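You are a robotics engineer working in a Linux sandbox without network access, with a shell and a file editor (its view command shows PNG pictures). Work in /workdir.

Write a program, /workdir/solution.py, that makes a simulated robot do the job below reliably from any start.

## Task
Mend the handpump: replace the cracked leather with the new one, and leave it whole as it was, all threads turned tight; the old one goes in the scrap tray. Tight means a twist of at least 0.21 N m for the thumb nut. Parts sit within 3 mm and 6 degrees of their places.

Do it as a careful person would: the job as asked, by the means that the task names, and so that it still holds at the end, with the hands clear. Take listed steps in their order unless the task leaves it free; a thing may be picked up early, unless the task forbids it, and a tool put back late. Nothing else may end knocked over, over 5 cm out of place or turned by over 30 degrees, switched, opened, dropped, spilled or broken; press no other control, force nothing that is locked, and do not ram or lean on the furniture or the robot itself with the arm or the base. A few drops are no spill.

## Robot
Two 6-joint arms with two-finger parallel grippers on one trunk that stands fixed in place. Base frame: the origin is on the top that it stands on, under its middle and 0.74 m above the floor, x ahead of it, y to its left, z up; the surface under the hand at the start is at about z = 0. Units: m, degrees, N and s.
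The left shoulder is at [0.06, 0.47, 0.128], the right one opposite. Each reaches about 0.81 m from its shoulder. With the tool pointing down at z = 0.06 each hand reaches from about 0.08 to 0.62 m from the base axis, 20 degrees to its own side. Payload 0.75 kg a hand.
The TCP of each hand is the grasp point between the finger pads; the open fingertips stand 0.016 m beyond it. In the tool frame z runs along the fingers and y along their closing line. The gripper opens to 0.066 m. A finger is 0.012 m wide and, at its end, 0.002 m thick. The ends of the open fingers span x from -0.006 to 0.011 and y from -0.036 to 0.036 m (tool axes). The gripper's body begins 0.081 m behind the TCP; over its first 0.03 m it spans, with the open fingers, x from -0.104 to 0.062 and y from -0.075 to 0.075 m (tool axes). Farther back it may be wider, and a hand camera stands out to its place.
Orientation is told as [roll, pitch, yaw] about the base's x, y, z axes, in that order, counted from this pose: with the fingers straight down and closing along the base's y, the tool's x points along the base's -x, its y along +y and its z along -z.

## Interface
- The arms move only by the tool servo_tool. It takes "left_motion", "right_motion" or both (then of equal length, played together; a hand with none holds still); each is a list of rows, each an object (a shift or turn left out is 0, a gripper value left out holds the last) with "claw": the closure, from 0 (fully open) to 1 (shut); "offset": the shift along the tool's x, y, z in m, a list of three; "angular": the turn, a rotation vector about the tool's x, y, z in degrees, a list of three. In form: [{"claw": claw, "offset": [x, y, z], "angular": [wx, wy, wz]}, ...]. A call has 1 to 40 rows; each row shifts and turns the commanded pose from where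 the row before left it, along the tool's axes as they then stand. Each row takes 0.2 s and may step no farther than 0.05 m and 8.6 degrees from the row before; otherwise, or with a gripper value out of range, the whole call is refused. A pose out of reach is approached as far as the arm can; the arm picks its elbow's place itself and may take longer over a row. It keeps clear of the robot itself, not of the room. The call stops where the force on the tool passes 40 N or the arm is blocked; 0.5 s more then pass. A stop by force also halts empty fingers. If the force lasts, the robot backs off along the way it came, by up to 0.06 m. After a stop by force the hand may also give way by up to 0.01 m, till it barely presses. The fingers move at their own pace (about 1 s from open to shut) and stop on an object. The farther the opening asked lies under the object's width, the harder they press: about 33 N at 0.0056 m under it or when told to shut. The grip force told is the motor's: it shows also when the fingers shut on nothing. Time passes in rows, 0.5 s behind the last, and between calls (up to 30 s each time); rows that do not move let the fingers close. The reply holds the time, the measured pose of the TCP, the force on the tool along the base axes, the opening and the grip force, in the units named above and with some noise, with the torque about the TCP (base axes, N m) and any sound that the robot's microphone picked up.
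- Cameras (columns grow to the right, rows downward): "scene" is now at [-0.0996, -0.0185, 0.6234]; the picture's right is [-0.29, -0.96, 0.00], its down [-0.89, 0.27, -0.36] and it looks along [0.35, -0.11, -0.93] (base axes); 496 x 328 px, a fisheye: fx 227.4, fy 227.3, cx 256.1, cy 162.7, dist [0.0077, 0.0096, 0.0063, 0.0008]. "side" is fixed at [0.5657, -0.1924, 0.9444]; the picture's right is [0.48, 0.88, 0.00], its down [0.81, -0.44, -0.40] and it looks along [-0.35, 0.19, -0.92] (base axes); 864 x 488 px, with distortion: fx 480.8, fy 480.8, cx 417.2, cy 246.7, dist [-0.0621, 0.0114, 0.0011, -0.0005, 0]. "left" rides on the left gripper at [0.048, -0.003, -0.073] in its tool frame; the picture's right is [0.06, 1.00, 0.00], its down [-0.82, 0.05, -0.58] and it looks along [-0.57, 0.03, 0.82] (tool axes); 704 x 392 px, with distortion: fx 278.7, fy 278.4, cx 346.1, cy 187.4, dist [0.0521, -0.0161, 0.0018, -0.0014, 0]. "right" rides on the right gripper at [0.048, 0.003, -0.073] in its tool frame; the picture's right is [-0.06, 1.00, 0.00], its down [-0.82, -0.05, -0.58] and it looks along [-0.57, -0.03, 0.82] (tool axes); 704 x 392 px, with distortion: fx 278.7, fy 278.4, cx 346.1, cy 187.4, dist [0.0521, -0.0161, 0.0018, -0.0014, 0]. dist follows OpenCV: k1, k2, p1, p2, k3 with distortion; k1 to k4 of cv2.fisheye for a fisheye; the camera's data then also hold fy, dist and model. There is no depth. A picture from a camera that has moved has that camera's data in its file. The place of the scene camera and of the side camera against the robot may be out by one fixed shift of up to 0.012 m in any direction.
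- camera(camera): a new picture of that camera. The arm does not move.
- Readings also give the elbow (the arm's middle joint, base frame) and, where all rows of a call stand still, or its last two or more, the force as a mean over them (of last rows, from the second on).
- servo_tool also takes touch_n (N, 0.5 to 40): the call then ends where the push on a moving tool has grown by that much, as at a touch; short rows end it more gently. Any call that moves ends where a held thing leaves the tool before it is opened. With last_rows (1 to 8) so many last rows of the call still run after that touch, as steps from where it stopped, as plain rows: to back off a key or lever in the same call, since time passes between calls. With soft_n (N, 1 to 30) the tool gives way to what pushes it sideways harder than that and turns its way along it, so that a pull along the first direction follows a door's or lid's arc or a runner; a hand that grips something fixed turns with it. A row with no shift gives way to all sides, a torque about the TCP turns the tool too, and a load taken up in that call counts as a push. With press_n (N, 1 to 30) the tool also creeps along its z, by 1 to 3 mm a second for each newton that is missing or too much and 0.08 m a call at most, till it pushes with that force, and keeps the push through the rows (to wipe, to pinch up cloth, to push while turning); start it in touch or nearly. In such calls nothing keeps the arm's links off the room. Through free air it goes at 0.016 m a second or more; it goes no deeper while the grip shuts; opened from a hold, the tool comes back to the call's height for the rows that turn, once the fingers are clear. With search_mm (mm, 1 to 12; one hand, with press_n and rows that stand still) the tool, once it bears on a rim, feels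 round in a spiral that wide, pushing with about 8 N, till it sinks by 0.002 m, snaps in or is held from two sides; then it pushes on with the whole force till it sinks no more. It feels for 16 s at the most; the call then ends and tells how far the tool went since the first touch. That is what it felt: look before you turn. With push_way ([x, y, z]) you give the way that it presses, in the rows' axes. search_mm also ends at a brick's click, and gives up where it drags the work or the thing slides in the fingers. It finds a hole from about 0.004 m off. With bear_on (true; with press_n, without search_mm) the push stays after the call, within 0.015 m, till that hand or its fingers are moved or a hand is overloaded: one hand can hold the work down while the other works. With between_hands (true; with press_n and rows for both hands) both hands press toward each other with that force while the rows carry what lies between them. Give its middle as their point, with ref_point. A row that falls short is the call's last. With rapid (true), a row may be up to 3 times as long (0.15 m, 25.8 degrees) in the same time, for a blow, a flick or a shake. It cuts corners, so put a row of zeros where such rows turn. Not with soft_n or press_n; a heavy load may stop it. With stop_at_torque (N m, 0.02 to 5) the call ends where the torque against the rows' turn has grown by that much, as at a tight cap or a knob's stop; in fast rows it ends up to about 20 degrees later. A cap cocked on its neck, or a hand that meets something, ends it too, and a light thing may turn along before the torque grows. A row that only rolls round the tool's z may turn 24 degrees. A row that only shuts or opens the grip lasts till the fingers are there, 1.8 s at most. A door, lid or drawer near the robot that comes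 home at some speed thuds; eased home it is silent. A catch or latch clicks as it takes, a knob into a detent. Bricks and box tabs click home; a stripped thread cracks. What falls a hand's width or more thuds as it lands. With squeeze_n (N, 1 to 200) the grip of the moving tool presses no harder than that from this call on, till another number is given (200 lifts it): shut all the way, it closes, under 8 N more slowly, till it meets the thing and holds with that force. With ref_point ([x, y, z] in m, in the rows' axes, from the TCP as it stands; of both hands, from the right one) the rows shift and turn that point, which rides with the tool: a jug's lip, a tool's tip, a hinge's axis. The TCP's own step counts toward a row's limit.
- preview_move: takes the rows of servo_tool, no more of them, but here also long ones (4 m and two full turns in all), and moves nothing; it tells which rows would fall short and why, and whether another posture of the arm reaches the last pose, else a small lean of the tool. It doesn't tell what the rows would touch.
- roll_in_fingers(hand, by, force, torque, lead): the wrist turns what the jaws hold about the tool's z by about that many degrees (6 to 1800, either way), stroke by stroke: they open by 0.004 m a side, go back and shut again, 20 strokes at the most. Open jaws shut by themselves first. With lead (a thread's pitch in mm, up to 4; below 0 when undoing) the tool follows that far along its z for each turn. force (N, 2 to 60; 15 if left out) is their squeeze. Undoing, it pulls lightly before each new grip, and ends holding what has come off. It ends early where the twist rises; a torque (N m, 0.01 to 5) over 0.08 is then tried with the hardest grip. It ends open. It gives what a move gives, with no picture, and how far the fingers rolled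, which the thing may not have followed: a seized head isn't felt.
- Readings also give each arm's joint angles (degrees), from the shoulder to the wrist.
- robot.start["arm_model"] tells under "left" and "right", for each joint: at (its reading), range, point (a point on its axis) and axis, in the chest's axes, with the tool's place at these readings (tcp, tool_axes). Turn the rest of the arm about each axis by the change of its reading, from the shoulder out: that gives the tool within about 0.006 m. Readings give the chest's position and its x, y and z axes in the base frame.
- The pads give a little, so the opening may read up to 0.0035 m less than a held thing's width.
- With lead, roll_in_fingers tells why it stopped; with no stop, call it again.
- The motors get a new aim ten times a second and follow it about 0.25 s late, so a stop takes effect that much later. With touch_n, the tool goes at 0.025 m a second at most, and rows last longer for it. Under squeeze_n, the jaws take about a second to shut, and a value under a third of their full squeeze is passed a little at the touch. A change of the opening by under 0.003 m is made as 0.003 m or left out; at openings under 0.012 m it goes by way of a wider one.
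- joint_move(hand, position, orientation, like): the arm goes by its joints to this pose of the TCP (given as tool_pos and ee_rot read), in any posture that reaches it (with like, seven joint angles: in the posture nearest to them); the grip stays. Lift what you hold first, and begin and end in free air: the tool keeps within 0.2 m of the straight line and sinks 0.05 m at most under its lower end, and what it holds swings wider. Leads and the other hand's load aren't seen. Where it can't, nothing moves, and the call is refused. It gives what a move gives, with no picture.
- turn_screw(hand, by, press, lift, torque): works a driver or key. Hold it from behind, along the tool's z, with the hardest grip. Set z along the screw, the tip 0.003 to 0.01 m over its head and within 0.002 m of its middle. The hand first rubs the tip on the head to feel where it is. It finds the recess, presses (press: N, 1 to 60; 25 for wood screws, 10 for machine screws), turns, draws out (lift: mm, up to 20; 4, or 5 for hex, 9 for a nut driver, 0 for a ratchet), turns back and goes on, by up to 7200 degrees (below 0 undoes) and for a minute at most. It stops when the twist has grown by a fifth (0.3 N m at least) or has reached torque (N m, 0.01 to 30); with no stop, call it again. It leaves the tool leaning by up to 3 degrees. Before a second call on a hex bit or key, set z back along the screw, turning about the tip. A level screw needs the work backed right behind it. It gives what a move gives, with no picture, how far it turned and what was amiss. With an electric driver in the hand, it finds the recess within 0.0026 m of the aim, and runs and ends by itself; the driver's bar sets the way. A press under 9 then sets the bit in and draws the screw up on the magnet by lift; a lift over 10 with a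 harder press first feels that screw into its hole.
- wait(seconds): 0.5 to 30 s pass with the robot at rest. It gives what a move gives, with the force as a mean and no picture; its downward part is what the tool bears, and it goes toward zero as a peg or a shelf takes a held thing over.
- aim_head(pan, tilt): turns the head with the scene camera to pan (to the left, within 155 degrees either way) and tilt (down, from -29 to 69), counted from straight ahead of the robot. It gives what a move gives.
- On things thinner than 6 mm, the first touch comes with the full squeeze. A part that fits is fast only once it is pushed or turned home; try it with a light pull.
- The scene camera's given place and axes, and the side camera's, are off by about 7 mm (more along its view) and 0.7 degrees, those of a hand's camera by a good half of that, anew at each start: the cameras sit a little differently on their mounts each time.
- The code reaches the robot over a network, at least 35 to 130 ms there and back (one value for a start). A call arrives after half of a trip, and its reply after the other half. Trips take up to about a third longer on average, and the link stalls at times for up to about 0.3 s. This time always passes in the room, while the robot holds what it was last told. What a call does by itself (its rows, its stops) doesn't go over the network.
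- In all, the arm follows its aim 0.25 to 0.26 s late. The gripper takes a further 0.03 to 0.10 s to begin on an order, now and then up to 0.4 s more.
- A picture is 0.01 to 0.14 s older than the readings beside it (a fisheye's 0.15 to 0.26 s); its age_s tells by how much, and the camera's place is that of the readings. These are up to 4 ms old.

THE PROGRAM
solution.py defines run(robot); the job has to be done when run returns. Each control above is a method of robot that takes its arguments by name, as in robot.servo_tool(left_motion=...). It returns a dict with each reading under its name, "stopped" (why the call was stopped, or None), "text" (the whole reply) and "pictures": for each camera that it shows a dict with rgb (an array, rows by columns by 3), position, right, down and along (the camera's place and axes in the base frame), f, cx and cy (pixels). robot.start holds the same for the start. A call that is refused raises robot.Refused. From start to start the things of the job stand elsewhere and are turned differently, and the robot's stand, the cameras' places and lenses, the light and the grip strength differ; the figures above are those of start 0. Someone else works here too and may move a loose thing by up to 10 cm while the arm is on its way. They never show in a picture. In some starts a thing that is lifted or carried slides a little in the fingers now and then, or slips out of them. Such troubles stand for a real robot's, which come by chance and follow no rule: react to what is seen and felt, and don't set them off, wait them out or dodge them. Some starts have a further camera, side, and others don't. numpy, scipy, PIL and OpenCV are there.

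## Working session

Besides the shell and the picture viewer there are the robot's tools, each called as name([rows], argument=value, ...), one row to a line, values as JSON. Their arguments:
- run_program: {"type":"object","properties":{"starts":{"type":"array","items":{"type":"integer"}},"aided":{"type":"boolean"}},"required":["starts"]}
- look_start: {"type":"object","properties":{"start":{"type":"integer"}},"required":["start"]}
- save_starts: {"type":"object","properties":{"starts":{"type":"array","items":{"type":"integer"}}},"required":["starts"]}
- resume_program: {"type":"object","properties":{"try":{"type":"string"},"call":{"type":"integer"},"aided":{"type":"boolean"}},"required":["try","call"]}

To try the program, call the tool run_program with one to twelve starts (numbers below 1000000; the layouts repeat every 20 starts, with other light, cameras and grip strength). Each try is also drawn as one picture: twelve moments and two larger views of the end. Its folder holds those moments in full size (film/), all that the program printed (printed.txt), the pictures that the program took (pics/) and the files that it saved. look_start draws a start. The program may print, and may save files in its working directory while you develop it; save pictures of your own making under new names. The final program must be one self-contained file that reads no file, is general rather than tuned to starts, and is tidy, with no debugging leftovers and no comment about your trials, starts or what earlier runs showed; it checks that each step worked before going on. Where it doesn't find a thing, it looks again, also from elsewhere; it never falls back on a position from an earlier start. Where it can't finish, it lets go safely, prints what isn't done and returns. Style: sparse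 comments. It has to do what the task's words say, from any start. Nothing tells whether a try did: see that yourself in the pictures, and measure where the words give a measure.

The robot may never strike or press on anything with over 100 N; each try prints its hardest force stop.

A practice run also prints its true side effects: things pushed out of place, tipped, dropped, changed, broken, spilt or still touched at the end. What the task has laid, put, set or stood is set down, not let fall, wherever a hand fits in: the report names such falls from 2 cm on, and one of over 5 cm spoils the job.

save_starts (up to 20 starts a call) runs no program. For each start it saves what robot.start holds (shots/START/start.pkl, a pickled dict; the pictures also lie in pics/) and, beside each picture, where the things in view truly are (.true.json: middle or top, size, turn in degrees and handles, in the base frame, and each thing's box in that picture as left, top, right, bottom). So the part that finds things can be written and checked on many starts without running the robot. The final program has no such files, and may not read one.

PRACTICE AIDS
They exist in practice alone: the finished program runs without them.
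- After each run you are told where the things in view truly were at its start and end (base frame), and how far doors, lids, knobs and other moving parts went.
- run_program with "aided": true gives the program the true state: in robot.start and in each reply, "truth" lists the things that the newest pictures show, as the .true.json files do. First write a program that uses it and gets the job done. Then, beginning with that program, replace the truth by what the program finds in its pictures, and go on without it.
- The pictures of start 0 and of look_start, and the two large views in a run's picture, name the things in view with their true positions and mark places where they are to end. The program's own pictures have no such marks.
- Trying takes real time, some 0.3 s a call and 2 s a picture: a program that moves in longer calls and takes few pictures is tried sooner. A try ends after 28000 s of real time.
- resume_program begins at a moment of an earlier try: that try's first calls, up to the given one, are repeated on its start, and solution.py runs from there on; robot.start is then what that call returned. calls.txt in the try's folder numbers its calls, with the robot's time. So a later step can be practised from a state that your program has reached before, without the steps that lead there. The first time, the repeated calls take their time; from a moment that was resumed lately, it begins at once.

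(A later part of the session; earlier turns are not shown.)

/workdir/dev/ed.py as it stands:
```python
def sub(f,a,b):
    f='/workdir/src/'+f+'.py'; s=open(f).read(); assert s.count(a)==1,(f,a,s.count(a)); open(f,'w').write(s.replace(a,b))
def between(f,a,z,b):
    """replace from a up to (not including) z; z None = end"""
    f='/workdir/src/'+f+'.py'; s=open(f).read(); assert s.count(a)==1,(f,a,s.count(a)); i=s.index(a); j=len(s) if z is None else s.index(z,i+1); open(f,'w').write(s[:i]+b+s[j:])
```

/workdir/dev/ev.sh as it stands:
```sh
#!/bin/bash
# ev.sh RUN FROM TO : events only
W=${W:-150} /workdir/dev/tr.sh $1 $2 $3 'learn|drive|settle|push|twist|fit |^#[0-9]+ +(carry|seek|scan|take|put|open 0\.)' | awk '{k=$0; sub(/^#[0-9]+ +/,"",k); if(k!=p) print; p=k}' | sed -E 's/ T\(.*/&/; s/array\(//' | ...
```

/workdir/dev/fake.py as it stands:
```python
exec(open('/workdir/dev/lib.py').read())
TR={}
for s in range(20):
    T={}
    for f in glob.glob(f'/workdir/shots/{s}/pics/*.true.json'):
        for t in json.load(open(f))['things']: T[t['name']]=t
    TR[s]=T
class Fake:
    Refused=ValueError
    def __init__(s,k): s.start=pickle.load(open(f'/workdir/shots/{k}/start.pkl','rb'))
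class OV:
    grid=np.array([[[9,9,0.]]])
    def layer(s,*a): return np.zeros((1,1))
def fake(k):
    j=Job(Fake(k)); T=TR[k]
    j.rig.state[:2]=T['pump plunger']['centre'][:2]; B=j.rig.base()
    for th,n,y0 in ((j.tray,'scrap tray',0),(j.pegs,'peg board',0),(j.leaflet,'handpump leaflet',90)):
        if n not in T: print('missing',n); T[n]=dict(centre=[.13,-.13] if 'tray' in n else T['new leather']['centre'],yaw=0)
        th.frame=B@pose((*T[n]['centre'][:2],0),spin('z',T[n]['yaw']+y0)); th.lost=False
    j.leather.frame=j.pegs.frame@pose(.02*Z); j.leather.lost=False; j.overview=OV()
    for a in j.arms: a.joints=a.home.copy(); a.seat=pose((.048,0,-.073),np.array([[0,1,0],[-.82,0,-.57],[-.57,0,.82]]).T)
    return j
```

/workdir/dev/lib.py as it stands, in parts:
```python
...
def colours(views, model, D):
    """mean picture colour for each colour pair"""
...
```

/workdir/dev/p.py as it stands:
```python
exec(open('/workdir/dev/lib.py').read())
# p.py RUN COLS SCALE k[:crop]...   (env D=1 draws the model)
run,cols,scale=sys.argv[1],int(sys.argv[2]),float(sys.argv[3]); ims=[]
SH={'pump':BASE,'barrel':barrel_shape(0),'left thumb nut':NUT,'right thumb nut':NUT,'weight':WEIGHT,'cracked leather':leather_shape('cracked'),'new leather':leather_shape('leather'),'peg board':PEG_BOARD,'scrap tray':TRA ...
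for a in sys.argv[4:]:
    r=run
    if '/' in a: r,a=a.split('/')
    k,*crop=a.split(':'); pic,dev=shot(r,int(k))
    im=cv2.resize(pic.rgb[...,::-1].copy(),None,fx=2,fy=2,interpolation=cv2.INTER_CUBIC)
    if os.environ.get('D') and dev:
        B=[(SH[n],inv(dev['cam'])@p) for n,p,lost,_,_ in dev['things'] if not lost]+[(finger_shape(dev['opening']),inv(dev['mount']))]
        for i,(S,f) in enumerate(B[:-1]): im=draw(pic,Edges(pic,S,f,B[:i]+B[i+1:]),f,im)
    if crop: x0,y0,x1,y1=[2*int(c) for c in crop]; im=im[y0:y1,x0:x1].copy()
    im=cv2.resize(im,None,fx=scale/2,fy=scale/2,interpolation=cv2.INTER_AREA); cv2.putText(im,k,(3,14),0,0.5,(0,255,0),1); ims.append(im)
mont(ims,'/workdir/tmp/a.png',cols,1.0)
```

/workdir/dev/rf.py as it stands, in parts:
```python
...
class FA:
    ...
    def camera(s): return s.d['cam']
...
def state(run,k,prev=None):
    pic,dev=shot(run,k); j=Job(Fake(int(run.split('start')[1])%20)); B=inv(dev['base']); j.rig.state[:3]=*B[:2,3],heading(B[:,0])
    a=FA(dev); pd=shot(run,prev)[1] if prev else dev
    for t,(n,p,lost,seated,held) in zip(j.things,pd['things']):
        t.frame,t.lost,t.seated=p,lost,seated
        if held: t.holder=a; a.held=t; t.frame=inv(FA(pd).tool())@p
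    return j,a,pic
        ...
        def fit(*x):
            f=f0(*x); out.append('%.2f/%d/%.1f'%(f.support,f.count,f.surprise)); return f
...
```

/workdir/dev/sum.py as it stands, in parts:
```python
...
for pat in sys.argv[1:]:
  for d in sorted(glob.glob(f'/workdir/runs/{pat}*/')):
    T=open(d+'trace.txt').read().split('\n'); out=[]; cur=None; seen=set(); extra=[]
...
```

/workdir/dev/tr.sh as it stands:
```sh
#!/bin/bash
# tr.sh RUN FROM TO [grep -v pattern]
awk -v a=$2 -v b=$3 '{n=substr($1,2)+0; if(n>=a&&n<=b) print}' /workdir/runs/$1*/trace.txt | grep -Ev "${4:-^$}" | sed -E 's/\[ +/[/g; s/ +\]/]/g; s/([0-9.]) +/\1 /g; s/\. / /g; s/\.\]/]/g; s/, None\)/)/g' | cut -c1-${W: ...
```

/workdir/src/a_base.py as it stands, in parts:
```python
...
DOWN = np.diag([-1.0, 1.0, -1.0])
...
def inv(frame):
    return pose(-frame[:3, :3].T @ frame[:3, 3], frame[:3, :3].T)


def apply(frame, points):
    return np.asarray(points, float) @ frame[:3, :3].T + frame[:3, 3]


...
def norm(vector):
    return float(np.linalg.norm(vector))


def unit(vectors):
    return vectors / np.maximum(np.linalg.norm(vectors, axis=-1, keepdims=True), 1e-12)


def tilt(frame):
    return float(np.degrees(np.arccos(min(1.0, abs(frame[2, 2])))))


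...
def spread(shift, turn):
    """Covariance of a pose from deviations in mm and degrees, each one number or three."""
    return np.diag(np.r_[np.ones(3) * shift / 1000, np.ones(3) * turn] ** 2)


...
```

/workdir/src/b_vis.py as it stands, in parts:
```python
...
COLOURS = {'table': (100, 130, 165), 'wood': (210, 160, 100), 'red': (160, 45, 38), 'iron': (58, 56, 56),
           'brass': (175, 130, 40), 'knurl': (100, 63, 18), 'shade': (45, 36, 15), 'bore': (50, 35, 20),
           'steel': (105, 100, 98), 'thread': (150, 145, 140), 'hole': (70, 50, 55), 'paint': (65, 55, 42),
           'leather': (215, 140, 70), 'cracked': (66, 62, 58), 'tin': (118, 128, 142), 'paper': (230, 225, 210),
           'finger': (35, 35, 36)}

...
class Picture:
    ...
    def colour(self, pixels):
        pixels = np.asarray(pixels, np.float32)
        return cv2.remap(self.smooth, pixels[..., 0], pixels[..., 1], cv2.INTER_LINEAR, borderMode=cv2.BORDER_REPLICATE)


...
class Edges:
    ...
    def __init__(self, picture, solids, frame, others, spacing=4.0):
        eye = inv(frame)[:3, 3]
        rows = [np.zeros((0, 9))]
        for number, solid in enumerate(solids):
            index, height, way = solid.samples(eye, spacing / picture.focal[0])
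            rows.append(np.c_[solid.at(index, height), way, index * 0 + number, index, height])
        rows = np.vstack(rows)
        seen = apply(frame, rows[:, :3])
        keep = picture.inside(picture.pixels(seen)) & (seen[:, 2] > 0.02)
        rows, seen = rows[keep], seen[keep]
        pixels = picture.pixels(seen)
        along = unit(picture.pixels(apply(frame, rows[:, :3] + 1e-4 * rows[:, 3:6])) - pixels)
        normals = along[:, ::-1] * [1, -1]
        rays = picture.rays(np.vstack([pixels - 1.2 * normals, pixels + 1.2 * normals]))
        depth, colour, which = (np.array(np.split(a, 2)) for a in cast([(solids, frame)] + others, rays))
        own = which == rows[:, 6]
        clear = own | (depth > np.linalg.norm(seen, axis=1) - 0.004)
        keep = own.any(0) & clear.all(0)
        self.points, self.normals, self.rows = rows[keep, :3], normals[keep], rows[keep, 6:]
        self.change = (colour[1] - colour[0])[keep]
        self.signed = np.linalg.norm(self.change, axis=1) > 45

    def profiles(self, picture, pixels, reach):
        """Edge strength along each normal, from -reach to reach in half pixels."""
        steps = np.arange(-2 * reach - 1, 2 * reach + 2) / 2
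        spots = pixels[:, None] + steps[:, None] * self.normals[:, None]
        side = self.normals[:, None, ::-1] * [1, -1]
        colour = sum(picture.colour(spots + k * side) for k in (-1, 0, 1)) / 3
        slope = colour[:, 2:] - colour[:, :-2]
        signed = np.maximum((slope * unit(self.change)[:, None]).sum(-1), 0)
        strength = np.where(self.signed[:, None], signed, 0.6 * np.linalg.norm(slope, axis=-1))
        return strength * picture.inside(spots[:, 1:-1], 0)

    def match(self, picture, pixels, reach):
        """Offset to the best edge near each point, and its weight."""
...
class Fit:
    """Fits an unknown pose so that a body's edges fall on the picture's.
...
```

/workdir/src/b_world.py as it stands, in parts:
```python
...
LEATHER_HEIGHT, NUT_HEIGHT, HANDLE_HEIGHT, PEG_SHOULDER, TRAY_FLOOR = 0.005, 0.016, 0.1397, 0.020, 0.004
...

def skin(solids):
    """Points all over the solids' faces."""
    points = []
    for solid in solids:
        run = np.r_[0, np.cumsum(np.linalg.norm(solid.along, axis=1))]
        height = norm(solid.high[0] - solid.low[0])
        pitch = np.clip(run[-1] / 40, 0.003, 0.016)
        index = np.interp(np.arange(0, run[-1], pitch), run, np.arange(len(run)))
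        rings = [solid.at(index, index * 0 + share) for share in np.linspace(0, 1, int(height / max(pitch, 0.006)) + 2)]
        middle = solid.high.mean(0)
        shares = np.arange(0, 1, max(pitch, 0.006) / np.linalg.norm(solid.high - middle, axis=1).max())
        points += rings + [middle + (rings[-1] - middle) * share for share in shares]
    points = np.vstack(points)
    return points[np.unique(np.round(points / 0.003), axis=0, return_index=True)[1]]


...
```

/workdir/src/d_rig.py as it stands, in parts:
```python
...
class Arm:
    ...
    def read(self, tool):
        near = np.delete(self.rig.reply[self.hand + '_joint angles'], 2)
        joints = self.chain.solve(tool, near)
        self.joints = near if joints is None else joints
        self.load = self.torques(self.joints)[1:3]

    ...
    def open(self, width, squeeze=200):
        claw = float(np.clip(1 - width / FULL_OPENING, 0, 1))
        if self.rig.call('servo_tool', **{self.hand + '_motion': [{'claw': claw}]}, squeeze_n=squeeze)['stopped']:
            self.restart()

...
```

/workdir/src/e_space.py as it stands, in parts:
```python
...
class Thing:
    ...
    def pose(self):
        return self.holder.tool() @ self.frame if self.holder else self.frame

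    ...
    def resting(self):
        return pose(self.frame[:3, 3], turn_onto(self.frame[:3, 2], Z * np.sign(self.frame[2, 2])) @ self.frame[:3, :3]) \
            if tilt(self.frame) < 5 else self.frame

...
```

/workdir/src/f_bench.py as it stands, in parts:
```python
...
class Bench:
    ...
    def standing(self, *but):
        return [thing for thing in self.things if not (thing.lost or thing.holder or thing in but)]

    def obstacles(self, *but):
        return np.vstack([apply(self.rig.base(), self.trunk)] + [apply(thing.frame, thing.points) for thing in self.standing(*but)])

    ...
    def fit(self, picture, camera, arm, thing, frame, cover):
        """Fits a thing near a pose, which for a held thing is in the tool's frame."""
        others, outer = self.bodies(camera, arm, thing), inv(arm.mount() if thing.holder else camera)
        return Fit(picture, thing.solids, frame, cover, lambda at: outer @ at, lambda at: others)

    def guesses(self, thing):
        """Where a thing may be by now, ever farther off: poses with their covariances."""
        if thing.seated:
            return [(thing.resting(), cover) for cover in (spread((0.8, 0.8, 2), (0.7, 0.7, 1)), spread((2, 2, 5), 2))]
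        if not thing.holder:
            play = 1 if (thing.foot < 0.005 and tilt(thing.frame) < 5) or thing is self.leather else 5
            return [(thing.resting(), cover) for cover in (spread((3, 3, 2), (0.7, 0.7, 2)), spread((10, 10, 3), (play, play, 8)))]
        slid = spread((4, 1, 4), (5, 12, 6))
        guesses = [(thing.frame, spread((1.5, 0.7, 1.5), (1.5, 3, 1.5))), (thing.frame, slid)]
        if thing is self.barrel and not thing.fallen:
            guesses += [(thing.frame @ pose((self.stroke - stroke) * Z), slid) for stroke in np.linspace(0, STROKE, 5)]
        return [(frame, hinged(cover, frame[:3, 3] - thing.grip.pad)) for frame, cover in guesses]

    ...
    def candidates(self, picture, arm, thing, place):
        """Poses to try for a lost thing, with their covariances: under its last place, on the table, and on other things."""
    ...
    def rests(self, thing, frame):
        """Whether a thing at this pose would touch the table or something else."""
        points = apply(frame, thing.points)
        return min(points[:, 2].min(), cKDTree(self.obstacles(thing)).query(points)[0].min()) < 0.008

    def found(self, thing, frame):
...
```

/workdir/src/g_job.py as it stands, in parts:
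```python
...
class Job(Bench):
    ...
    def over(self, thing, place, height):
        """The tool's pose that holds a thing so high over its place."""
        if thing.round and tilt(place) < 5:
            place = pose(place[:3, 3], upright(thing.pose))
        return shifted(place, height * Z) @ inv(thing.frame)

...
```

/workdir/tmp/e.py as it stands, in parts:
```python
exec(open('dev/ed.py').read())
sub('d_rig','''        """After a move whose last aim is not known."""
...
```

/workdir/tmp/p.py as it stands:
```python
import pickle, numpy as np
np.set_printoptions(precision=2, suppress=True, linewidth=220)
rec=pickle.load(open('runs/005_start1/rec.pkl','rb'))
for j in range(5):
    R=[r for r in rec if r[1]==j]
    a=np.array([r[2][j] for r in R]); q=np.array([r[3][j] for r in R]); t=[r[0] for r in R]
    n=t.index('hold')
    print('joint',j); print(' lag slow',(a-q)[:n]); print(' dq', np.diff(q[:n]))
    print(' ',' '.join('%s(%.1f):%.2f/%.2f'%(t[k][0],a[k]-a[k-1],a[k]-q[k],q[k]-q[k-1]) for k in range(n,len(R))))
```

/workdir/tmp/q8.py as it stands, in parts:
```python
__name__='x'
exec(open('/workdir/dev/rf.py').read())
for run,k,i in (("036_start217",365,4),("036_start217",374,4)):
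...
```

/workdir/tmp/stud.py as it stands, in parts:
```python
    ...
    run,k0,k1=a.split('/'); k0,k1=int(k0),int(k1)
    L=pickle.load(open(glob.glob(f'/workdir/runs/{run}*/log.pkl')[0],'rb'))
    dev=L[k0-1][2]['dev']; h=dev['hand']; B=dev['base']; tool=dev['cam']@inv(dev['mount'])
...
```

```bash
cd /workdir && W=130 dev/ev.sh 037_start154 395 700 | grep -v "dip\|undo\|run_down" | head -60; echo; W=130 dev/ev.sh 037_start153 690 930 | grep -v "dip\|undo\|run_down" | head -24
```

```text
#397 found weight [72.2 201.9 -0.8] tilt 0 T(70, 202, 0)
#401 plan lying ('left', 'lean 50', [124.4, 139 ,  16.2]))
#416 open 0 w29.0 g33
#442 found left nut [124.6 98.8 15.7] tilt 95 T(132, 102, -1)90 T(172, 203, 0)
#446 UPSET left nut 95 T(129, 112, -7)90 T(172, 203, 0)
#446 plan lying ('left', 'lean 50', [124.7, 138.5,  16.2]))
#471 !! servo_tool stopped in row 2 (left hand): the force on the tool passed its limit at 40 N (the readings are from after the s
#471 TROUBLE the left arm was stopped (stopped in row 2 (left hand): the force on the tool passed its limit at 40 N (the readings 
#471 plan lying ('left', 'lean 45', [-16.6, 217.1,  17]))
#485 open 0 w16.7 g33
#512 found weight [93.8 230.6 15.7] tilt 100 T(93, 220, -7)97
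#517 UPSET weight 100 T(92, 219, -10)112
#530 found weight [158.4 350 104.8] tilt 113 T(92, 219, -10)112
#530 plan lying ('left', 'lean 70', [113.2, 165.6,   6.8]))
#538 TROUBLE the weight is not seen where it should be
#544 found weight [92.2 230.6 17.3] tilt 112 T(92, 219, -10)112
#544 plan lying ('left', 'lean 70', [133.9, 125.9,   6.8]))
#549 TROUBLE the weight is not seen where it should be
#553 found weight [92.9 230.8 16.9] tilt 111 T(92, 219, -10)112
#553 plan lying ('left', 'lean 70', [134.5, 105.6,   6.8]))
#560 TROUBLE the weight is not seen where it should be
#564 found weight [92.7 230.5 16.2] tilt 111 T(92, 219, -10)112
#564 plan lying ('left', 'lean 80', [134.3, 127.6,  10.3]))
#575 open 0 w30.2 g33
#586 !! servo_tool stopped in row 10 (left hand): the held thing left the tool; the commanded pose is now the measured one
#586 TROUBLE the weight slipped out of the fingers
#608 found weight [43.8 129.8 17.1] tilt 111 T(52, 138, -10)112
#608 plan lying ('left', 'lean 60', [134.6, 105.4,   6.8]))
#614 TROUBLE the weight is not seen where it should be
#619 found weight [44.2 129.9 15.4] tilt 111 T(52, 138, -10)112
#619 plan lying ('left', 'lean 60', [134.1, 125.3,   6.8]))
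#625 TROUBLE the weight is not seen where it should be
#639 found weight [158.4 349.8 105.1] tilt 113 T(52, 138, -10)112
#639 plan lying ('left', 'lean 70', [134.6, 105.2,   6.8]))
#644 TROUBLE the weight has moved
#644 plan lying ('left', 'lean 70', [134.6, 105.2,   6.8]))
#653 TROUBLE the weight is not seen where it should be
#676 found weight [22.8 49.6 33.7] tilt 110 T(52, 138, -10)112
#676 plan lying None
#676 TROUBLE no hand can bring the weight there
#680 found weight [44.5 129.6 17.2] tilt 111 T(52, 138, -10)112
#680 plan lying ('left', 'lean 60', [134.2, 125.2,   6.8]))
#687 TROUBLE the weight is not seen where it should be

#699 found barrel [-0.7 -0.8 29.4] tilt 0 seated None
#703 sight_barrel t=1276
#728 found left nut [-77.3 181.7 5.8] tilt 44 None
#728 plan [0 64 150] ('left', 'lean 0', [0.,  64., 150]))
#736 TROUBLE the left nut is not seen where it should be
#741 found left nut [-77.6 183 5.5] tilt 44 None
#741 plan [0 64 150] ('left', 'lean 5', [0.,  64., 150]))
#749 TROUBLE the left nut is not seen where it should be
#754 found left nut [-74.5 185.9 14.8] tilt 91 None
#754 plan lying ('left', 'lean 60', [-167.6,  121.2,    3.5]))
#766 open 0 w28.6 g33
#789 found left nut [-166.1 120.2 -2.5] tilt 0 None
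#793 plan [0 64 150] ('left', 'lean 0', [0.,  64., 150]))
#806 open 0 w28.6 g34
#848 found left nut [-0.1 64 149.9] tilt 0 seated None
#866 open 0 w28.6 g33
#875 open 0 w28.3 g33
#888 open 0 w28.3 g33
#893 open 0 w28.3 g34
#900 open 0 w28.1 g33
#907 open 0 w28.3 g33
#914 open 0 w28.3 g34
```

```bash
cd /workdir && W=160 dev/tr.sh 037_start154 545 587 'learn|drive|twist|s0\.[01]. n[0-9] |scan|seek|carry' | grep -v "^#553\|^#564 fit" | cut -c1-150 | head -40; D=1 python3 dev/p.py 037_start154 3 1.6 $(grep -E '^#(54[5-9]|55[4-9]|560|56[5-9]|57[0-9]|58[0-6]|61[0-4]) +fit weight' runs/037_start154/trace.txt | awk '{print substr($1,2)":220:60:480:280"}' | uniq | head -12)
```

```text
#545 open 0.048 F[-2.1, -0.8, -2.1] T[0.05, -0.03, 0.0] w48.1 g0
#547 settle 0 [-1.1 0.4 -2.4 0.4 0.5 -0.1]
#548 fit weight s0.17 n10 u0.5 d [-1.6 1.4 0.2 0.9 0.5 -3.1] at [90.6 232 17.5] tilt 67.2 T(92, 219, -10)112
#549 TROUBLE the weight is not seen where it should be
#549 TROUBLE the weight is not seen where it should be
#552 open 0.066 F[5.9, -2.5, 2.4] T[0.09, 0.13, 0.01] w66.1 g0
#554 open 0.048 F[3.8, -2.3, 2.2] T[0.11, 0.13, 0.0] w48.1 g0
#558 settle 0 [0.2 -0.1 0.1 -0.1 -0.2 -0.4]
#559 fit weight s0.22 n13 u0.1 d [0.2 0.1 0 0 -0 0.1] at [93 230.9 16.9] tilt 69.1 T(92, 219, -10)112
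#559 fit weight s0.19 n11 u0.2 d [0.6 -0.4 -0 0.8 0.2 -1] at [93.5 230.4 16.8] tilt 68.3 T(92, 219, -10)112
#560 fit weight s0.20 n11 u0.1 d [0.3 -0.1 -0 0 -0 0.1] at [93.2 230.8 16.8] tilt 69.1 T(92, 219, -10)112
#560 TROUBLE the weight is not seen where it should be
#560 TROUBLE the weight is not seen where it should be
#563 open 0.066 F[4.2, -2.8, 0.5] T[0.02, -0.06, 0.02] w66.1 g0
#564 found weight [92.7 230.5 16.2] tilt 111 T(92, 219, -10)112
#564 plan lying ('left', 'lean 80', array([134.3, 127.6,  10.3]))
#564 take weight left [-10.2 -0.1 9.1] t=1038
#565 open 0.048 F[3.4, -1.9, 1.5] T[0.11, 0.1, -0.02] w48.1 g0
#567 settle 0 [-0.4 0.3 -1.8 0.4 0.1 0.3]
#568 fit weight s0.21 n18 u0.2 d [0.4 -0.1 -0 0.1 -0 0.2] at [93.1 230.4 16.2] tilt 68.8 T(92, 219, -10)112
#568 fit weight s0.21 n18 u0.1 d [0.3 -0.1 -0.1 0.4 -0.1 0.3] at [93 230.4 16.1] tilt 68.5 T(92, 219, -10)112
#569 fit weight s0.21 n19 u0.2 d [0.4 -0.1 -0.1 0 -0 0.1] at [93 230.4 16.1] tilt 68.9 T(92, 219, -10)112
#569 fit weight s0.33 n29 u0.2 d [0.3 -0.1 -0.2 0.7 0 0.2] at [93 230.4 16] tilt 68.2 T(92, 219, -10)112
#570 settle 1 [-0.9 0 -0.2 0.1 -0.1 -0.3]
#571 fit weight s0.40 n50 u0.2 d [0.1 0.1 -0.1 -0 -0 0.4] at [93 230.5 15.9] tilt 68.2 T(92, 219, -10)112
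#571 fit weight s0.40 n50 u0.1 d [0 0.2 -0.1 -0.1 -0.2 0.4] at [93 230.5 15.9] tilt 68.3 T(92, 219, -10)112
#572 settle 1 [-0 -0.1 0.9 -0.1 0.1 0.2]
#573 fit weight s0.43 n60 u0.1 d [-0.1 -0.1 0.1 0 -0 -0] at [92.9 230.4 16] tilt 68.3 T(92, 219, -10)112
#573 fit weight s0.43 n60 u0.1 d [-0.1 -0.1 0.1 0 -0.3 -0.1] at [92.9 230.4 16] tilt 68.3 T(92, 219, -10)112
#574 settle 1 [-0.4 0.7 -0.8 -0.1 0.1 -0.1]
#575 open 0 F[-2.1, 0.7, 3.4] T[-0.09, -0.1, -0.02] w30.2 g33
#583 push h/lag/side/F -31.4/-1.4/0.9/-5 -26.2/-1.2/0.6/-5 -21.8/-1.8/0.4/-5 -15.9/-0.9/0.8/-5 -10.8/-0.8/0.5/-4 -6.1/-1.1/0.7/-4 -1.3/-1.3/0.9/-5 3.8
#584 fit weight s0.69 n96 u0.6 d [0.1 0.4 0.1 -0.1 -0.1 0.2] at [93 230.8 54.7] tilt 68.2 T(92, 219, 29)112
#584 put left weight lying 0.0 t=1077
#586 !! servo_tool stopped in row 10 (left hand): the held thing left the tool; the commanded pose is now the measured one
#586 TROUBLE the weight slipped out of the fingers
#586 TROUBLE the weight slipped out of the fingers
```

View /workdir/tmp/a.png

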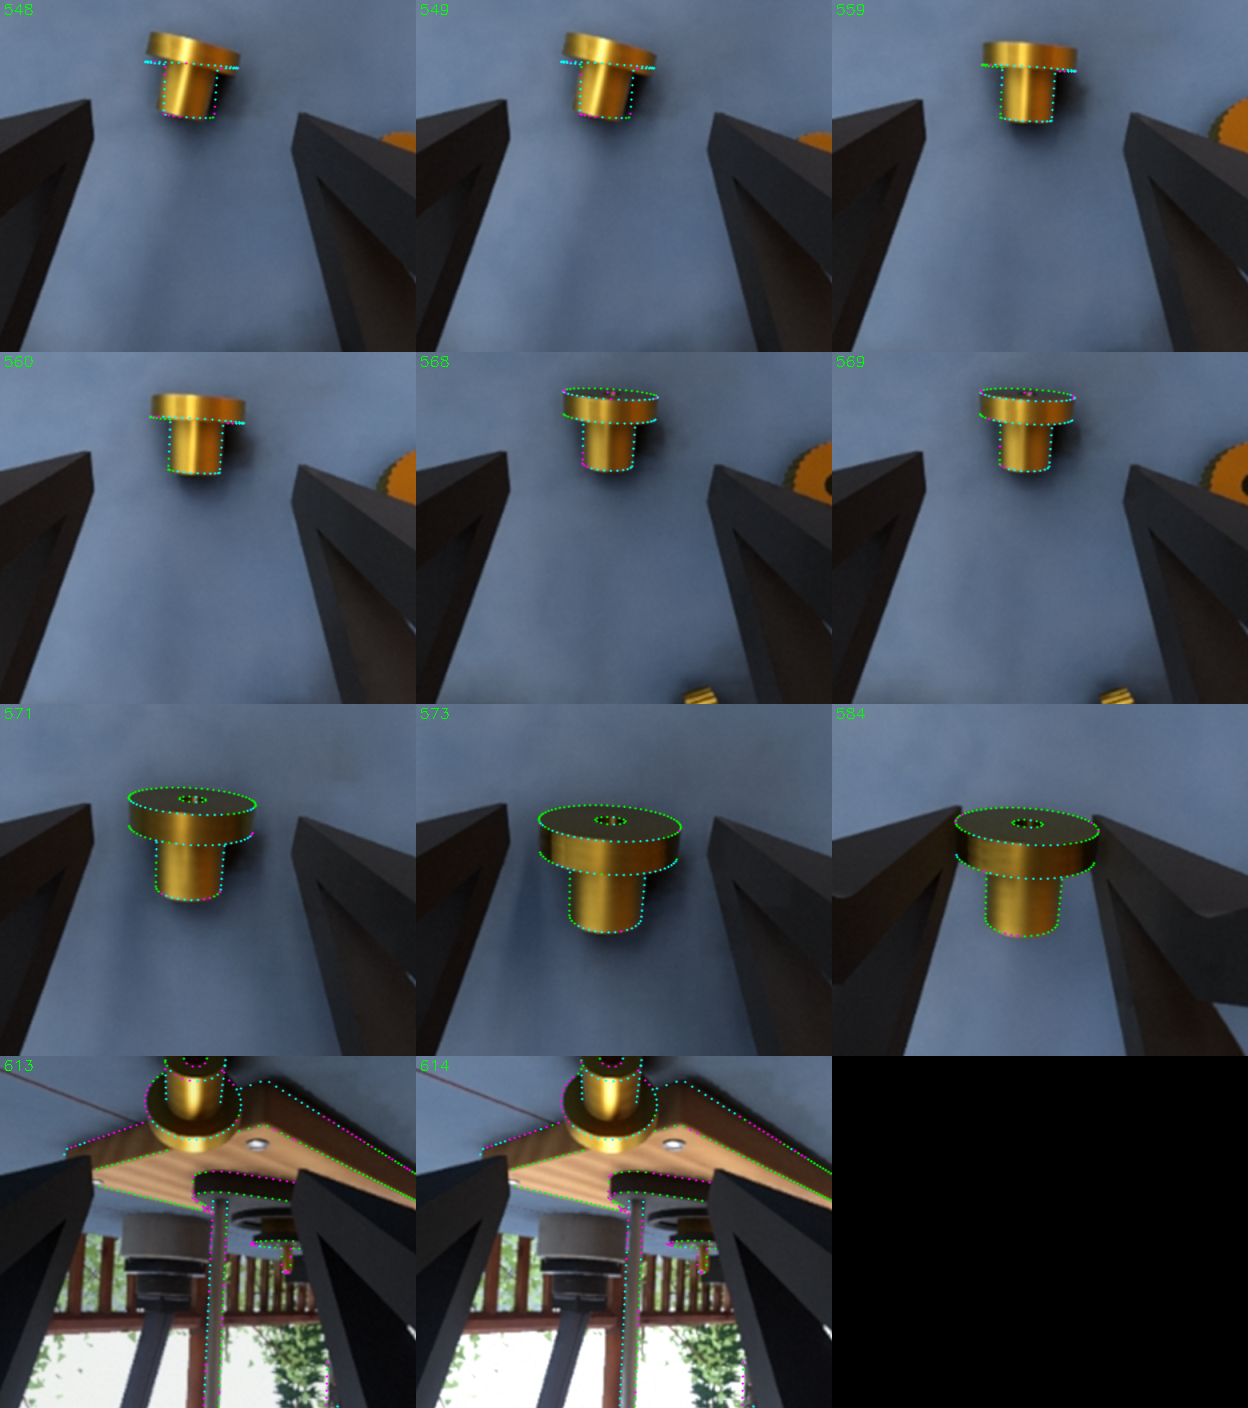

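```bash
cd /workdir && python3 - <<'EOF'
exec(open('dev/ed.py').read())
sub('b_vis',"""'finger': (35, 35, 36)}""","""'finger': (35, 35, 36), 'glare': (255, 250, 215)}""")
sub('b_vis','''        self.change = (colour[1] - colour[0])[keep]
        self.signed = np.linalg.norm(self.change, axis=1) > 45
''','''        shining = np.where((colour == COLOURS['brass']).all(-1, keepdims=True), COLOURS['glare'], colour)
        self.changes = np.array([colour[1] - colour[0], shining[1] - shining[0]])[:, keep]
        self.signed = np.linalg.norm(self.changes[0], axis=1) > 45
''')
sub('b_vis','''        signed = np.maximum((slope * unit(self.change)[:, None]).sum(-1), 0)
''','''        signed = (slope * unit(self.changes)[:, :, None]).sum(-1).max(0, initial=0)
''')
sub('b_world','''def skin(solids):''','''def unshaded(solids):
    """The solids with all their edges and their sides as bright as their ends, as when a brass part lies tipped over."""
    out = [copy.copy(solid) for solid in solids]
    for solid in out:
        solid.edges, solid.colours = 'tbs', solid.colours[[1, 1]]
    return out


def skin(solids):''')
sub('f_bench','''        return Fit(picture, thing.solids, frame, cover, lambda at: outer @ at, lambda at: others)''',
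'''        solids = unshaded(thing.solids) if thing.symmetric and tilt(camera @ outer @ frame) > 25 else thing.solids
        return Fit(picture, solids, frame, cover, lambda at: outer @ at, lambda at: others)''')
sub('f_bench','''        """Whether a thing at this pose would touch the table or something else."""
        points = apply(frame, thing.points)
        return min(points[:, 2].min(), cKDTree(self.obstacles(thing)).query(points)[0].min()) < 0.008
''','''        """Whether a thing at this pose would touch the table or something else, without being sunk into it."""
        points = apply(frame, thing.points)
        sunk = [(apply(inv(other.frame), points) @ solid.normals.T - solid.offsets).max(1) < -0.002
                for other in self.standing(thing) for solid in other.solids]
        touch = min(points[:, 2].min(), cKDTree(self.obstacles(thing)).query(points)[0].min())
        return touch < 0.008 and np.any(sunk, 0).mean() < 0.1
''')
EOF
cat > dev/t10.py <<'EOF'
# t10.py PART N RUNS...: replays the scans for small things
__name__='x'
import re
exec(open('/workdir/dev/rf.py').read())
part,N=int(sys.argv[1]),int(sys.argv[2]); cases=[]
for pat in sys.argv[3:]:
  for d in sorted(glob.glob(f'/workdir/runs/{pat}*/')):
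    run=d.split('/')[-2]; T=open(d+'trace.txt').read().split('\n'); L=log(run); cur=None
    if not L[5][2].get('truth') and not any(x[2].get('truth') for x in L[:40]): continue
    for l in T:
        m=re.match(r'#(\d+) +scan (.*?(nut|weight)) ',l)
        if m: cur=m.group(2)
        if re.match(r'#\d+ +(carry|take|put|found)',l): cur=None
        m=re.match(r'#(\d+) +fit (.*?) s\d',l)
        if m and m.group(2)==cur and (run,int(m.group(1)),cur) not in cases and 'dev' in L[int(m.group(1))-1][2]: cases.append((run,int(m.group(1)),cur))
for run,k,name in cases[part::N]:
    j,a,pic=state(run,k); t=[t for t in j.things if t.name==name][0]; L=_L[glob.glob(f'/workdir/runs/{run}*/')[0]]
    c0=[x for r in L[:60] for x in r[2].get('truth',[]) if 'plunger' in x['name']][0]['centre']
    tr=[(np.r_[np.subtract(x['centre'],c0)[:2],x['centre'][2]],x.get('tilt') or 0) for x in L[k-1][2].get('truth',[]) if name.split()[-1] in x['name']]
    known=[o.frame[:3,3] for o in j.standing(t) if 'nut' in o.name and 'nut' in name]
    tr=[x for x in tr if all(norm((x[0]-p)[:2])>.012 for p in known)]
    cam=a.camera(); ray=cam[:3,:3]@unit(Z-.3*Y); place=cam[:3,3]-ray*cam[2,3]/ray[2] if t.frame[2,3]<.05 else t.frame[:3,3]
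    if tr: place=min(tr,key=lambda x:norm(x[0]-place))[0]
    fits=[j.fit(pic,cam,a,t,*g) for g in j.candidates(pic,a,t,place)]; out=[]
    for f in sorted(fits,key=lambda f:-f.merit*f.count):
        if f.merit>(0.36 if f is fits[0] else 0.4) and j.rests(t,f.frame) and len(out)<3:
            mid=apply(f.frame,(0,0,.008 if 'nut' in name else .012)); ang=np.degrees(np.arccos(np.clip(f.frame[2,2],-1,1)))
            v='OK' if any(norm(mid-p)<.008 and abs(ang-ti)<20 for p,ti in tr) else 'stance' if any(norm(mid-p)<.02 for p,ti in tr) else 'FALSE'
            if not out or v!=out[0][:len(v)]: out.append('%s %.2f/%d a%.0f z%.0f'%(v,f.merit,f.count,ang,1e3*mid[2]))
    print(run[:3]+run[-4:],k,name[-3:],'true',[(int(1e3*p[2]),ti) for p,ti in tr],' | '.join(out[:2]) or '-',flush=True)
EOF
(timeout 570 python3 dev/t10.py 0 2 037 > tmp/o1 2>&1 &  timeout 570 python3 dev/t10.py 1 2 037 > tmp/o2 2>&1; wait); sort -k1,1 -k2,2n tmp/o1 tmp/o2
```

```text
037t150 390 ght true [(30, 0)] OK 0.77/31 a0 z30 | stance 0.49/22 a116 z31
037t150 611 ght true [] FALSE 0.46/17 a113 z33
037t150 620 ght true [] FALSE 0.41/17 a112 z20
037t150 624 ght true [] -
037t150 635 ght true [] FALSE 0.48/22 a180 z11
037t150 646 ght true [] FALSE 0.46/22 a115 z18
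037t150 657 ght true [] FALSE 0.39/19 a180 z11
037t150 668 ght true [] -
037t150 677 ght true [] FALSE 0.53/20 a121 z18
037t150 688 ght true [] FALSE 0.44/22 a180 z12
037t150 699 ght true [] FALSE 0.49/19 a6 z25
037t150 710 ght true [] FALSE 0.46/22 a180 z11
037t151 477 nut true [(8, 180), (15, 90)] OK 0.73/45 a90 z15 | stance 0.40/23 a42 z11
037t151 544 ght true [(12, 0)] -
037t151 553 ght true [(12, 0)] OK 0.88/39 a0 z12
037t151 693 nut true [(8, 180), (8, 180)] -
037t152 591 ght true [] FALSE 0.92/44 a0 z12
037t152 733 nut true [] FALSE 0.85/32 a0 z7
037t152 850 nut true [] FALSE 0.67/34 a180 z9
037t152 864 nut true [] FALSE 0.84/42 a180 z8
037t153 481 ght true [(12, 0)] OK 0.94/41 a0 z12 | stance 0.45/25 a115 z13
037t153 715 nut true [] FALSE 0.42/26 a91 z15
037t153 724 nut true [] FALSE 0.49/26 a90 z15
037t153 728 nut true [] FALSE 0.53/39 a91 z15
037t153 741 nut true [] FALSE 0.58/45 a89 z15
037t153 754 nut true [] FALSE 0.90/43 a91 z15
037t153 924 nut true [] -
037t154 362 ght true [(59, 0)] OK 0.83/38 a0 z59 | stance 0.63/32 a1 z69
037t154 521 ght true [(13, 112)] OK 0.53/35 a111 z13 | FALSE 0.49/14 a0 z12
037t154 530 ght true [(13, 112)] OK 0.83/19 a112 z13 | FALSE 0.46/21 a180 z12
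037t154 544 ght true [(13, 112)] OK 0.82/36 a110 z13 | FALSE 0.43/29 a103 z159
037t154 553 ght true [(13, 112)] OK 0.83/52 a110 z13
037t154 564 ght true [(13, 112)] OK 0.72/49 a111 z11 | FALSE 0.50/22 a115 z25
037t154 590 ght true [(13, 112)] OK 0.73/22 a112 z13 | FALSE 0.44/20 a180 z13
037t154 599 ght true [(13, 112)] OK 0.68/35 a108 z13
037t154 604 ght true [(13, 112)] -
037t154 608 ght true [(13, 112)] OK 0.79/50 a111 z13
037t154 619 ght true [(13, 112)] OK 0.78/48 a111 z11
037t154 629 ght true [(13, 112)] OK 0.63/31 a111 z11
037t154 639 ght true [(13, 112)] -
037t154 659 ght true [(13, 112)] -
037t154 668 ght true [(13, 112)] -
037t154 672 ght true [(13, 112)] -
037t154 676 ght true [(13, 112)] FALSE 0.63/26 a124 z168
037t154 680 ght true [(13, 112)] OK 0.77/35 a112 z13
037t155 526 ght true [(13, 112)] OK 0.68/43 a111 z13
037t155 535 ght true [(13, 112)] OK 0.71/26 a111 z13
037t155 539 ght true [(13, 112)] OK 0.62/29 a113 z13
037t155 543 ght true [(13, 112)] OK 0.81/40 a113 z13 | FALSE 0.64/17 a0 z12
037t155 742 nut true [(8, 0), (8, 0)] OK 0.95/37 a0 z8 | stance 0.66/36 a180 z9
037t155 862 nut true [(8, 0)] OK 0.97/33 a0 z8 | stance 0.69/26 a180 z8
```

```bash
cd /workdir && (timeout 575 python3 dev/t10.py 0 2 029 032 033 > tmp/o1 2>&1 &  timeout 575 python3 dev/t10.py 1 2 029 032 033 > tmp/o2 2>&1; wait); sort -k1,1 -k2,2n tmp/o1 tmp/o2 | cut -c4-120
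```

```text
t122 136 nut true [(158, 0)] OK 0.84/32 a0 z162 | stance 0.66/40 a34 z156
t122 276 nut true [(158, 0)] OK 0.77/29 a0 z159 | stance 0.48/27 a34 z156
t122 435 ght true [(59, 0)] OK 0.81/36 a0 z61 | stance 0.55/27 a1 z71
t125 151 nut true [(158, 0)] OK 0.67/24 a1 z154 | stance 0.50/18 a4 z165
t125 349 nut true [(158, 0)] OK 0.81/30 a1 z160 | stance 0.58/31 a34 z159
t125 486 ght true [(59, 0)] OK 0.80/35 a0 z63 | stance 0.64/28 a0 z72
t127 156 nut true [(158, 0)] OK 0.82/29 a0 z153 | stance 0.52/29 a41 z171
t127 346 nut true [(158, 0)] OK 0.71/26 a0 z155 | stance 0.73/24 a0 z149
t127 514 ght true [(59, 0)] OK 0.72/34 a0 z61 | stance 0.54/28 a2 z72
t141 151 nut true [(8, 0)] stance 0.81/36 a180 z8 | OK 0.83/28 a0 z8
t141 347 ght true [(12, 0)] OK 0.85/31 a0 z12 | stance 0.47/22 a111 z13
t142 150 nut true [(8, 0)] OK 0.92/31 a0 z8 | stance 0.77/35 a180 z8
t142 359 ght true [(12, 0)] OK 0.93/37 a0 z12 | stance 0.46/21 a110 z13
t146 158 nut true [(8, 0)] OK 0.96/32 a0 z8 | stance 0.72/32 a180 z8
t146 329 nut true [(8, 180)] -
t146 338 nut true [(8, 180)] OK 0.92/49 a180 z8 | stance 0.65/24 a0 z8
t143 291 nut true [(8, 0)] OK 0.93/27 a0 z8 | stance 0.75/28 a180 z8
```

```bash
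cd /workdir && cat > dev/t11.py <<'EOF'
# t11.py PART N RUNS...: upright against flipped on approach pictures of loose nuts
__name__='x'
import re
exec(open('/workdir/dev/rf.py').read())
part,N=int(sys.argv[1]),int(sys.argv[2]); cases=[]
for pat in sys.argv[3:]:
  for d in sorted(glob.glob(f'/workdir/runs/{pat}*/')):
    run=d.split('/')[-2]; T=open(d+'trace.txt').read().split('\n'); cur=None
    for l in T:
        m=re.match(r'#(\d+) +take (.*?nut) ',l)
        if m: cur=m.group(2); cases.append([])
        if re.match(r'#\d+ +(carry|put|seek|open 0 )',l): cur=None
        m=re.match(r'#(\d+) +fit (.*?) s\d.* at \[(.*?)\] tilt (\S+)',l)
        if m and m.group(2)==cur and float(m.group(3).split()[2])<25 and float(m.group(4))<8 and (run,int(m.group(1)),cur) not in cases[-1]: cases[-1].append((run,int(m.group(1)),cur))
for case in [c for c in cases if c][part::N]:
  out=[]
  for run,k,name in case[:3]:
    j,a,pic=state(run,k); t=[t for t in j.things if t.name==name][0]; t.lost=False; f0=t.resting(); cov=spread((3,3,2),(.7,.7,2))
    F=[j.fit(pic,a.camera(),a,t,f,cov) for f in (f0,f0@pose(NUT_HEIGHT*Z,DOWN))]
    out.append(' '.join('%.2f/%d'%(f.merit,f.count) for f in F))
  print(run[-3:],k,'up' if f0[2,2]>0 else 'FLIPPED',' | '.join(out),flush=True)
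EOF
(timeout 575 python3 dev/t11.py 0 2 036 037 032_start146 > tmp/o1 2>&1 &  timeout 575 python3 dev/t11.py 1 2 036 037 032_start146 > tmp/o2 2>&1; wait); sort -k1,1 -k2,2n tmp/o1 tmp/o2
```

```text
150 441 up 0.86/80 0.28/53 | 0.92/93 0.46/88 | 0.77/79 0.45/71
150 479 up 0.91/76 0.34/56 | 0.92/81 0.41/69 | 0.94/86 0.47/71
151 404 up 0.92/84 0.33/58 | 0.92/90 0.39/74 | 0.94/95 0.48/81
151 440 up 0.92/54 0.30/34 | 0.93/88 0.37/64 | 0.82/84 0.49/81
152 394 up 0.86/75 0.33/57 | 0.89/82 0.39/68 | 0.85/80 0.35/59
152 479 up 0.78/59 0.23/28 | 0.81/70 0.19/29 | 0.82/78 0.22/39
152 741 up 0.82/61 0.30/33 | 0.76/66 0.26/36 | 0.76/72 0.34/56
152 859 FLIPPED 0.75/65 0.34/22 | 0.59/69 0.30/27 | 0.59/69 0.30/27
152 876 FLIPPED 0.79/69 0.34/22 | 0.74/85 0.49/48 | 0.66/80 0.43/48
152 961 up 0.81/62 0.21/28 | 0.80/69 0.19/31 | 0.83/79 0.31/56
153 407 up 0.89/81 0.36/55 | 0.90/90 0.39/74 | 0.86/88 0.35/70
153 451 up 0.87/77 0.35/57 | 0.90/85 0.42/73 | 0.78/77 0.34/60
153 803 up 0.87/69 0.33/36 | 0.83/76 0.33/52 | 0.71/73 0.28/53
154 413 up 0.89/75 0.26/42 | 0.92/80 0.34/58 | 0.93/82 0.43/68
154 463 up 0.88/72 0.32/51 | 0.91/81 0.42/69 | 0.92/85 0.39/66
155 392 up 0.86/76 0.35/54 | 0.92/87 0.34/64 | 0.93/95 0.46/84
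155 435 up 0.85/76 0.32/56 | 0.92/91 0.36/67 | 0.94/94 0.38/73
155 750 up 0.90/68 0.36/38 | 0.81/73 0.31/47 | 0.84/85 0.44/74
155 870 up 0.92/70 0.34/37 | 0.85/76 0.41/62 | 0.81/82 0.39/69
212 649 up 0.83/63 0.37/40 | 0.72/63 0.20/27 | 0.65/65 0.21/29
212 772 up 0.84/65 0.35/41 | 0.81/72 0.24/29 | 0.70/71 0.21/28
213 689 up 0.86/65 0.34/37 | 0.82/72 0.32/50 | 0.65/66 0.18/25
213 792 up 0.85/67 0.26/31 | 0.72/67 0.20/26 | 0.68/71 0.17/26
214 732 up 0.91/65 0.35/38 | 0.90/72 0.30/39 | 0.84/77 0.36/55
214 851 up 0.92/66 0.39/40 | 0.91/74 0.29/36 | 0.86/79 0.27/41
215 621 up 0.91/68 0.34/39 | 0.86/75 0.49/71 | 0.81/79 0.38/64
215 741 up 0.92/69 0.32/35 | 0.88/77 0.49/71 | 0.79/78 0.22/38
216 668 up 0.92/68 0.35/38 | 0.92/80 0.53/77 | 0.87/86 0.50/83
216 688 up 0.92/71 0.31/36 | 0.91/79 0.51/74 | 0.86/86 0.50/84
216 814 up 0.92/69 0.38/42 | 0.86/76 0.46/69 | 0.80/80 0.37/66
218 657 up 0.92/65 0.36/37 | 0.91/73 0.31/38 | 0.88/79 0.40/62
218 765 up 0.91/68 0.35/40 | 0.86/75 0.28/39 | 0.77/73 0.38/64
219 662 up 0.90/71 0.31/34 | 0.85/78 0.25/39 | 0.74/78 0.34/65
219 685 up 0.68/52 0.64/74 | 0.62/56 0.56/81 | 0.55/57 0.49/84
219 778 up 0.91/73 0.32/37 | 0.81/76 0.39/64 | 0.67/72 0.29/58
222 726 up 0.94/66 0.36/39 | 0.92/74 0.30/38 | 0.82/73 0.38/60
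222 841 up 0.91/64 0.37/38 | 0.89/71 0.28/35 | 0.79/71 0.31/50
225 661 up 0.91/70 0.35/40 | 0.91/83 0.47/71 | 0.82/83 0.44/76
225 791 up 0.85/65 0.27/31 | 0.74/67 0.31/49 | 0.78/81 0.31/59
226 721 up 0.85/64 0.34/37 | 0.80/70 0.30/47 | 0.62/62 0.14/19
226 841 up 0.84/62 0.44/52 | 0.84/69 0.31/44 | 0.91/82 0.29/37
```

```bash
cd /workdir && python3 - <<'EOF'
exec(open('dev/ed.py').read())
sub('f_bench','''        solids = unshaded(thing.solids) if thing.symmetric and tilt(camera @ outer @ frame) > 25 else thing.solids
        return Fit(picture, solids, frame, cover, lambda at: outer @ at, lambda at: others)''',
'''        tipped = thing.symmetric and tilt(camera @ outer @ frame) > 25
        fit = Fit(picture, unshaded(thing.solids) if tipped else thing.solids, frame, cover, lambda at: outer @ at, lambda at: others)
        fit.support -= 0.1 * tipped  # a bare outline is met more easily
        return fit''')
sub('f_bench','''            return [(thing.resting(), cover) for cover in (spread((3, 3, 2), (0.7, 0.7, 2)), spread((10, 10, 3), (play, play, 8)))]
''','''            near, far = spread((3, 3, 2), (0.7, 0.7, 2)), spread((10, 10, 3), (play, play, 8))
            flipped = [(thing.resting() @ pose(thing.points[:, 2].max() * Z, DOWN), near)] if thing.symmetric and thing.sides else []
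            return [(thing.resting(), near), (thing.resting(), far)] + flipped
''')
EOF
W=200 dev/tr.sh 037_start154 462 471 'learn' | cut -c1-210 | head; python3 - <<'EOF'
import pickle,numpy as np
L=pickle.load(open('/workdir/runs/037_start154/log.pkl','rb'))
for k in range(464,472):
    n,kw,r=L[k-1]
    if 'left_tool_pos' in r: print(k,len(kw.get('left_motion',[])),r['left_joint angles'],r['left_tool_pos'],r['left_ee_rot'],r['left_wrist_force'],r['left_ft_torque'])
EOF
for s in 151 153; do grep -B9 -m1 "has turned" runs/037_start$s/trace.txt | grep -v "learn\|drive" | sed -E 's/ +/ /g' | cut -c1-150;  done;  grep -B3 -m1 "out of reach" runs/037_start153/trace.txt | sed -E 's/ +/ /g' | cut -c1-300
```

```text
#462 settle 8 [-0.9 -0 -2.5 0.1 0.4 0.2]
#463 fit right thumb nut s0.94 n84 u0.5 d [-0.4 -0.2 0.1 -0.3 0.1 0] at [172.8 202.1 -0.9] tilt 0.3 T(129, 111, -7)90 T(172, 203, 0)
#471 !! servo_tool stopped in row 2 (left hand): the force on the tool passed its limit at 40 N (the readings are from after the stop); the commanded pose is now the measured one
#471 TROUBLE the left arm was stopped (stopped in row 2 (left hand): the force on the tool passed its limit at 40 N (the readings are from after the stop); the commanded pose is now the measured one)
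#471 plan lying ('left', 'lean 45', array([-16.6, 217.1,  17]))
#471 take weight left [-10.2 -2.7 21.9] t=804
464 2 [48.5, 27.0, 0.0, 108.9, -45.9, 74.0, 138.0] [0.3889, 0.3069, 0.0201] [0.1, -48.5, 64.1] [-6.7, 7.4, 18.4] [-1.54, 0.63, -0.6]
465 2 [48.6, 27.0, 0.0, 108.9, -46.1, 74.1, 138.3] [0.3891, 0.3066, 0.0204] [-0.2, -48.7, 64.3] [-6.9, 6.0, 20.8] [-1.73, 0.77, -0.52]
466 2 [48.6, 27.1, 0.0, 108.9, -46.3, 74.0, 138.3] [0.3895, 0.3059, 0.0207] [-0.4, -48.8, 64.3] [-6.5, 5.6, 26.2] [-2.0, 1.05, -0.37]
467 2 [48.6, 27.1, 0.0, 108.9, -46.3, 74.0, 138.3] [0.3896, 0.3059, 0.0207] [-0.4, -48.8, 64.3] [-4.9, 5.8, 28.0] [-2.36, 1.15, -0.56]
468 2 [48.6, 27.2, 0.0, 108.9, -46.2, 74.5, 138.2] [0.3886, 0.3073, 0.0211] [0.3, -49.1, 64.1] [-10.8, 11.2, 29.7] [-2.47, 1.03, -0.94]
469 2 [48.6, 27.2, 0.0, 108.8, -46.2, 74.6, 138.2] [0.3887, 0.3071, 0.0211] [0.2, -49.1, 64.1] [-11.2, 11.2, 33.1] [-2.67, 1.22, -0.87]
470 2 [48.6, 27.2, 0.0, 108.7, -45.9, 74.6, 138.0] [0.3885, 0.3069, 0.0208] [0.4, -48.9, 64.1] [-10.5, 8.3, 36.2] [-2.7, 1.25, -0.87]
471 2 [48.5, 27.2, 0.0, 108.6, -45.9, 74.5, 138.0] [0.3888, 0.3067, 0.0208] [0.4, -48.8, 64.1] [-1.1, 0.9, 5.5] [-0.75, 0.3, -0.29]
#406 open 0 F[-3.6, 2.6, 5.2] T[-0.07, -0.1, -0.05] w28.7 g32
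#414 push h/lag/side/F -31.4/-1.4/0.5/-5 -26.1/-1.1/1.1/-7 -20.2/-0.2/0.0/-5 -15.1/-0.1/0.7/-4 -10.6/-0.6/0.1/-5 -5.5/-0.5/0.4/-6 -1.1/-1.1/0.5/-6 4.6
#415 fit left thumb nut s0.80 n63 u2.9 d [-1.5 -0.3 -2.3 1.1 5.7 -1.4] at [135.5 124.3 43.5] tilt 6.3 T(135, 123, 40) T(155, 21, 0)
#415 put left left thumb nut lying t=685
#423 fit left thumb nut s0.35 n27 u0.7 d [ 0.8 -0.1 0.5 -0. 0.7 0.1] at [-39.8 190.3 51.9] tilt 84.8 T(-45, 184, 33)89 T(155, 21, 0)
#423 fit left thumb nut s0.76 n28 u1.0 d [ 2.8 -0.1 1.1 -0.3 8.9 1.9] at [-39. 192. 52.6] tilt 76.5 T(-45, 184, 33)89 T(155, 21, 0)
#423 TROUBLE the left thumb nut has turned in the fingers
#453 open 0 F[1.4, -4.9, 6.0] T[0.02, -0.07, 0.05] w28.8 g33
#461 push h/lag/side/F -30.0/-0.0/0.9/-4 -25.7/-0.7/1.1/-6 -20.5/-0.5/0.8/-5 -15.4/-0.4/1.1/-5 -10.4/-0.4/1.1/-5 -5.3/-0.3/0.7/-4 -0.6/-0.6/0.7/-4 3.9
#462 fit right thumb nut s0.78 n76 u0.4 d [ 0.1 0.3 0.2 -0.1 -0. 0.1] at [-168.4 -99.3 39.8] tilt 0.5 T(-79, 179, -4)90 T(-169, -99, 39)
#462 put right right thumb nut lying t=802
#466 fit right thumb nut s0.20 n19 u0.1 d [ 0. -0. 0.1 0.1 0.1 -0.1] at [-123.8 -187.9 51.5] tilt 85.3 T(-79, 179, -4)90 T(-130, -181, 29)95
#466 fit right thumb nut s0.32 n24 u0.7 d [-0.6 0. -1.9 -0.1 7.1 0.1] at [-124.9 -186.4 52.5] tilt 78.3 T(-79, 179, -4)90 T(-130, -181, 29)95
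#466 TROUBLE the right thumb nut has turned in the fingers
#474 settle 0 [ 0.1 -0.4 -0.3 -0.2 -0.1 0.2]
#475 learn camera s0.01 n13 u0.9 [-0.7 0.1 -0.7 -0. 0. -0. ] NO
#475 fit weight s0.89 n78 u0.6 d [ 1.4 0.2 -0.2 0.2 0. -0. ] at [-164.7 -1.2 -1.4] tilt 0.2 T(-168, -1, 0)
#476 !! servo_tool left hand out of reach, approached as far as the arm can: row 1 (row 1: the arm would meet the robot's body; short by 0.008 m and 0.0 degrees)
```

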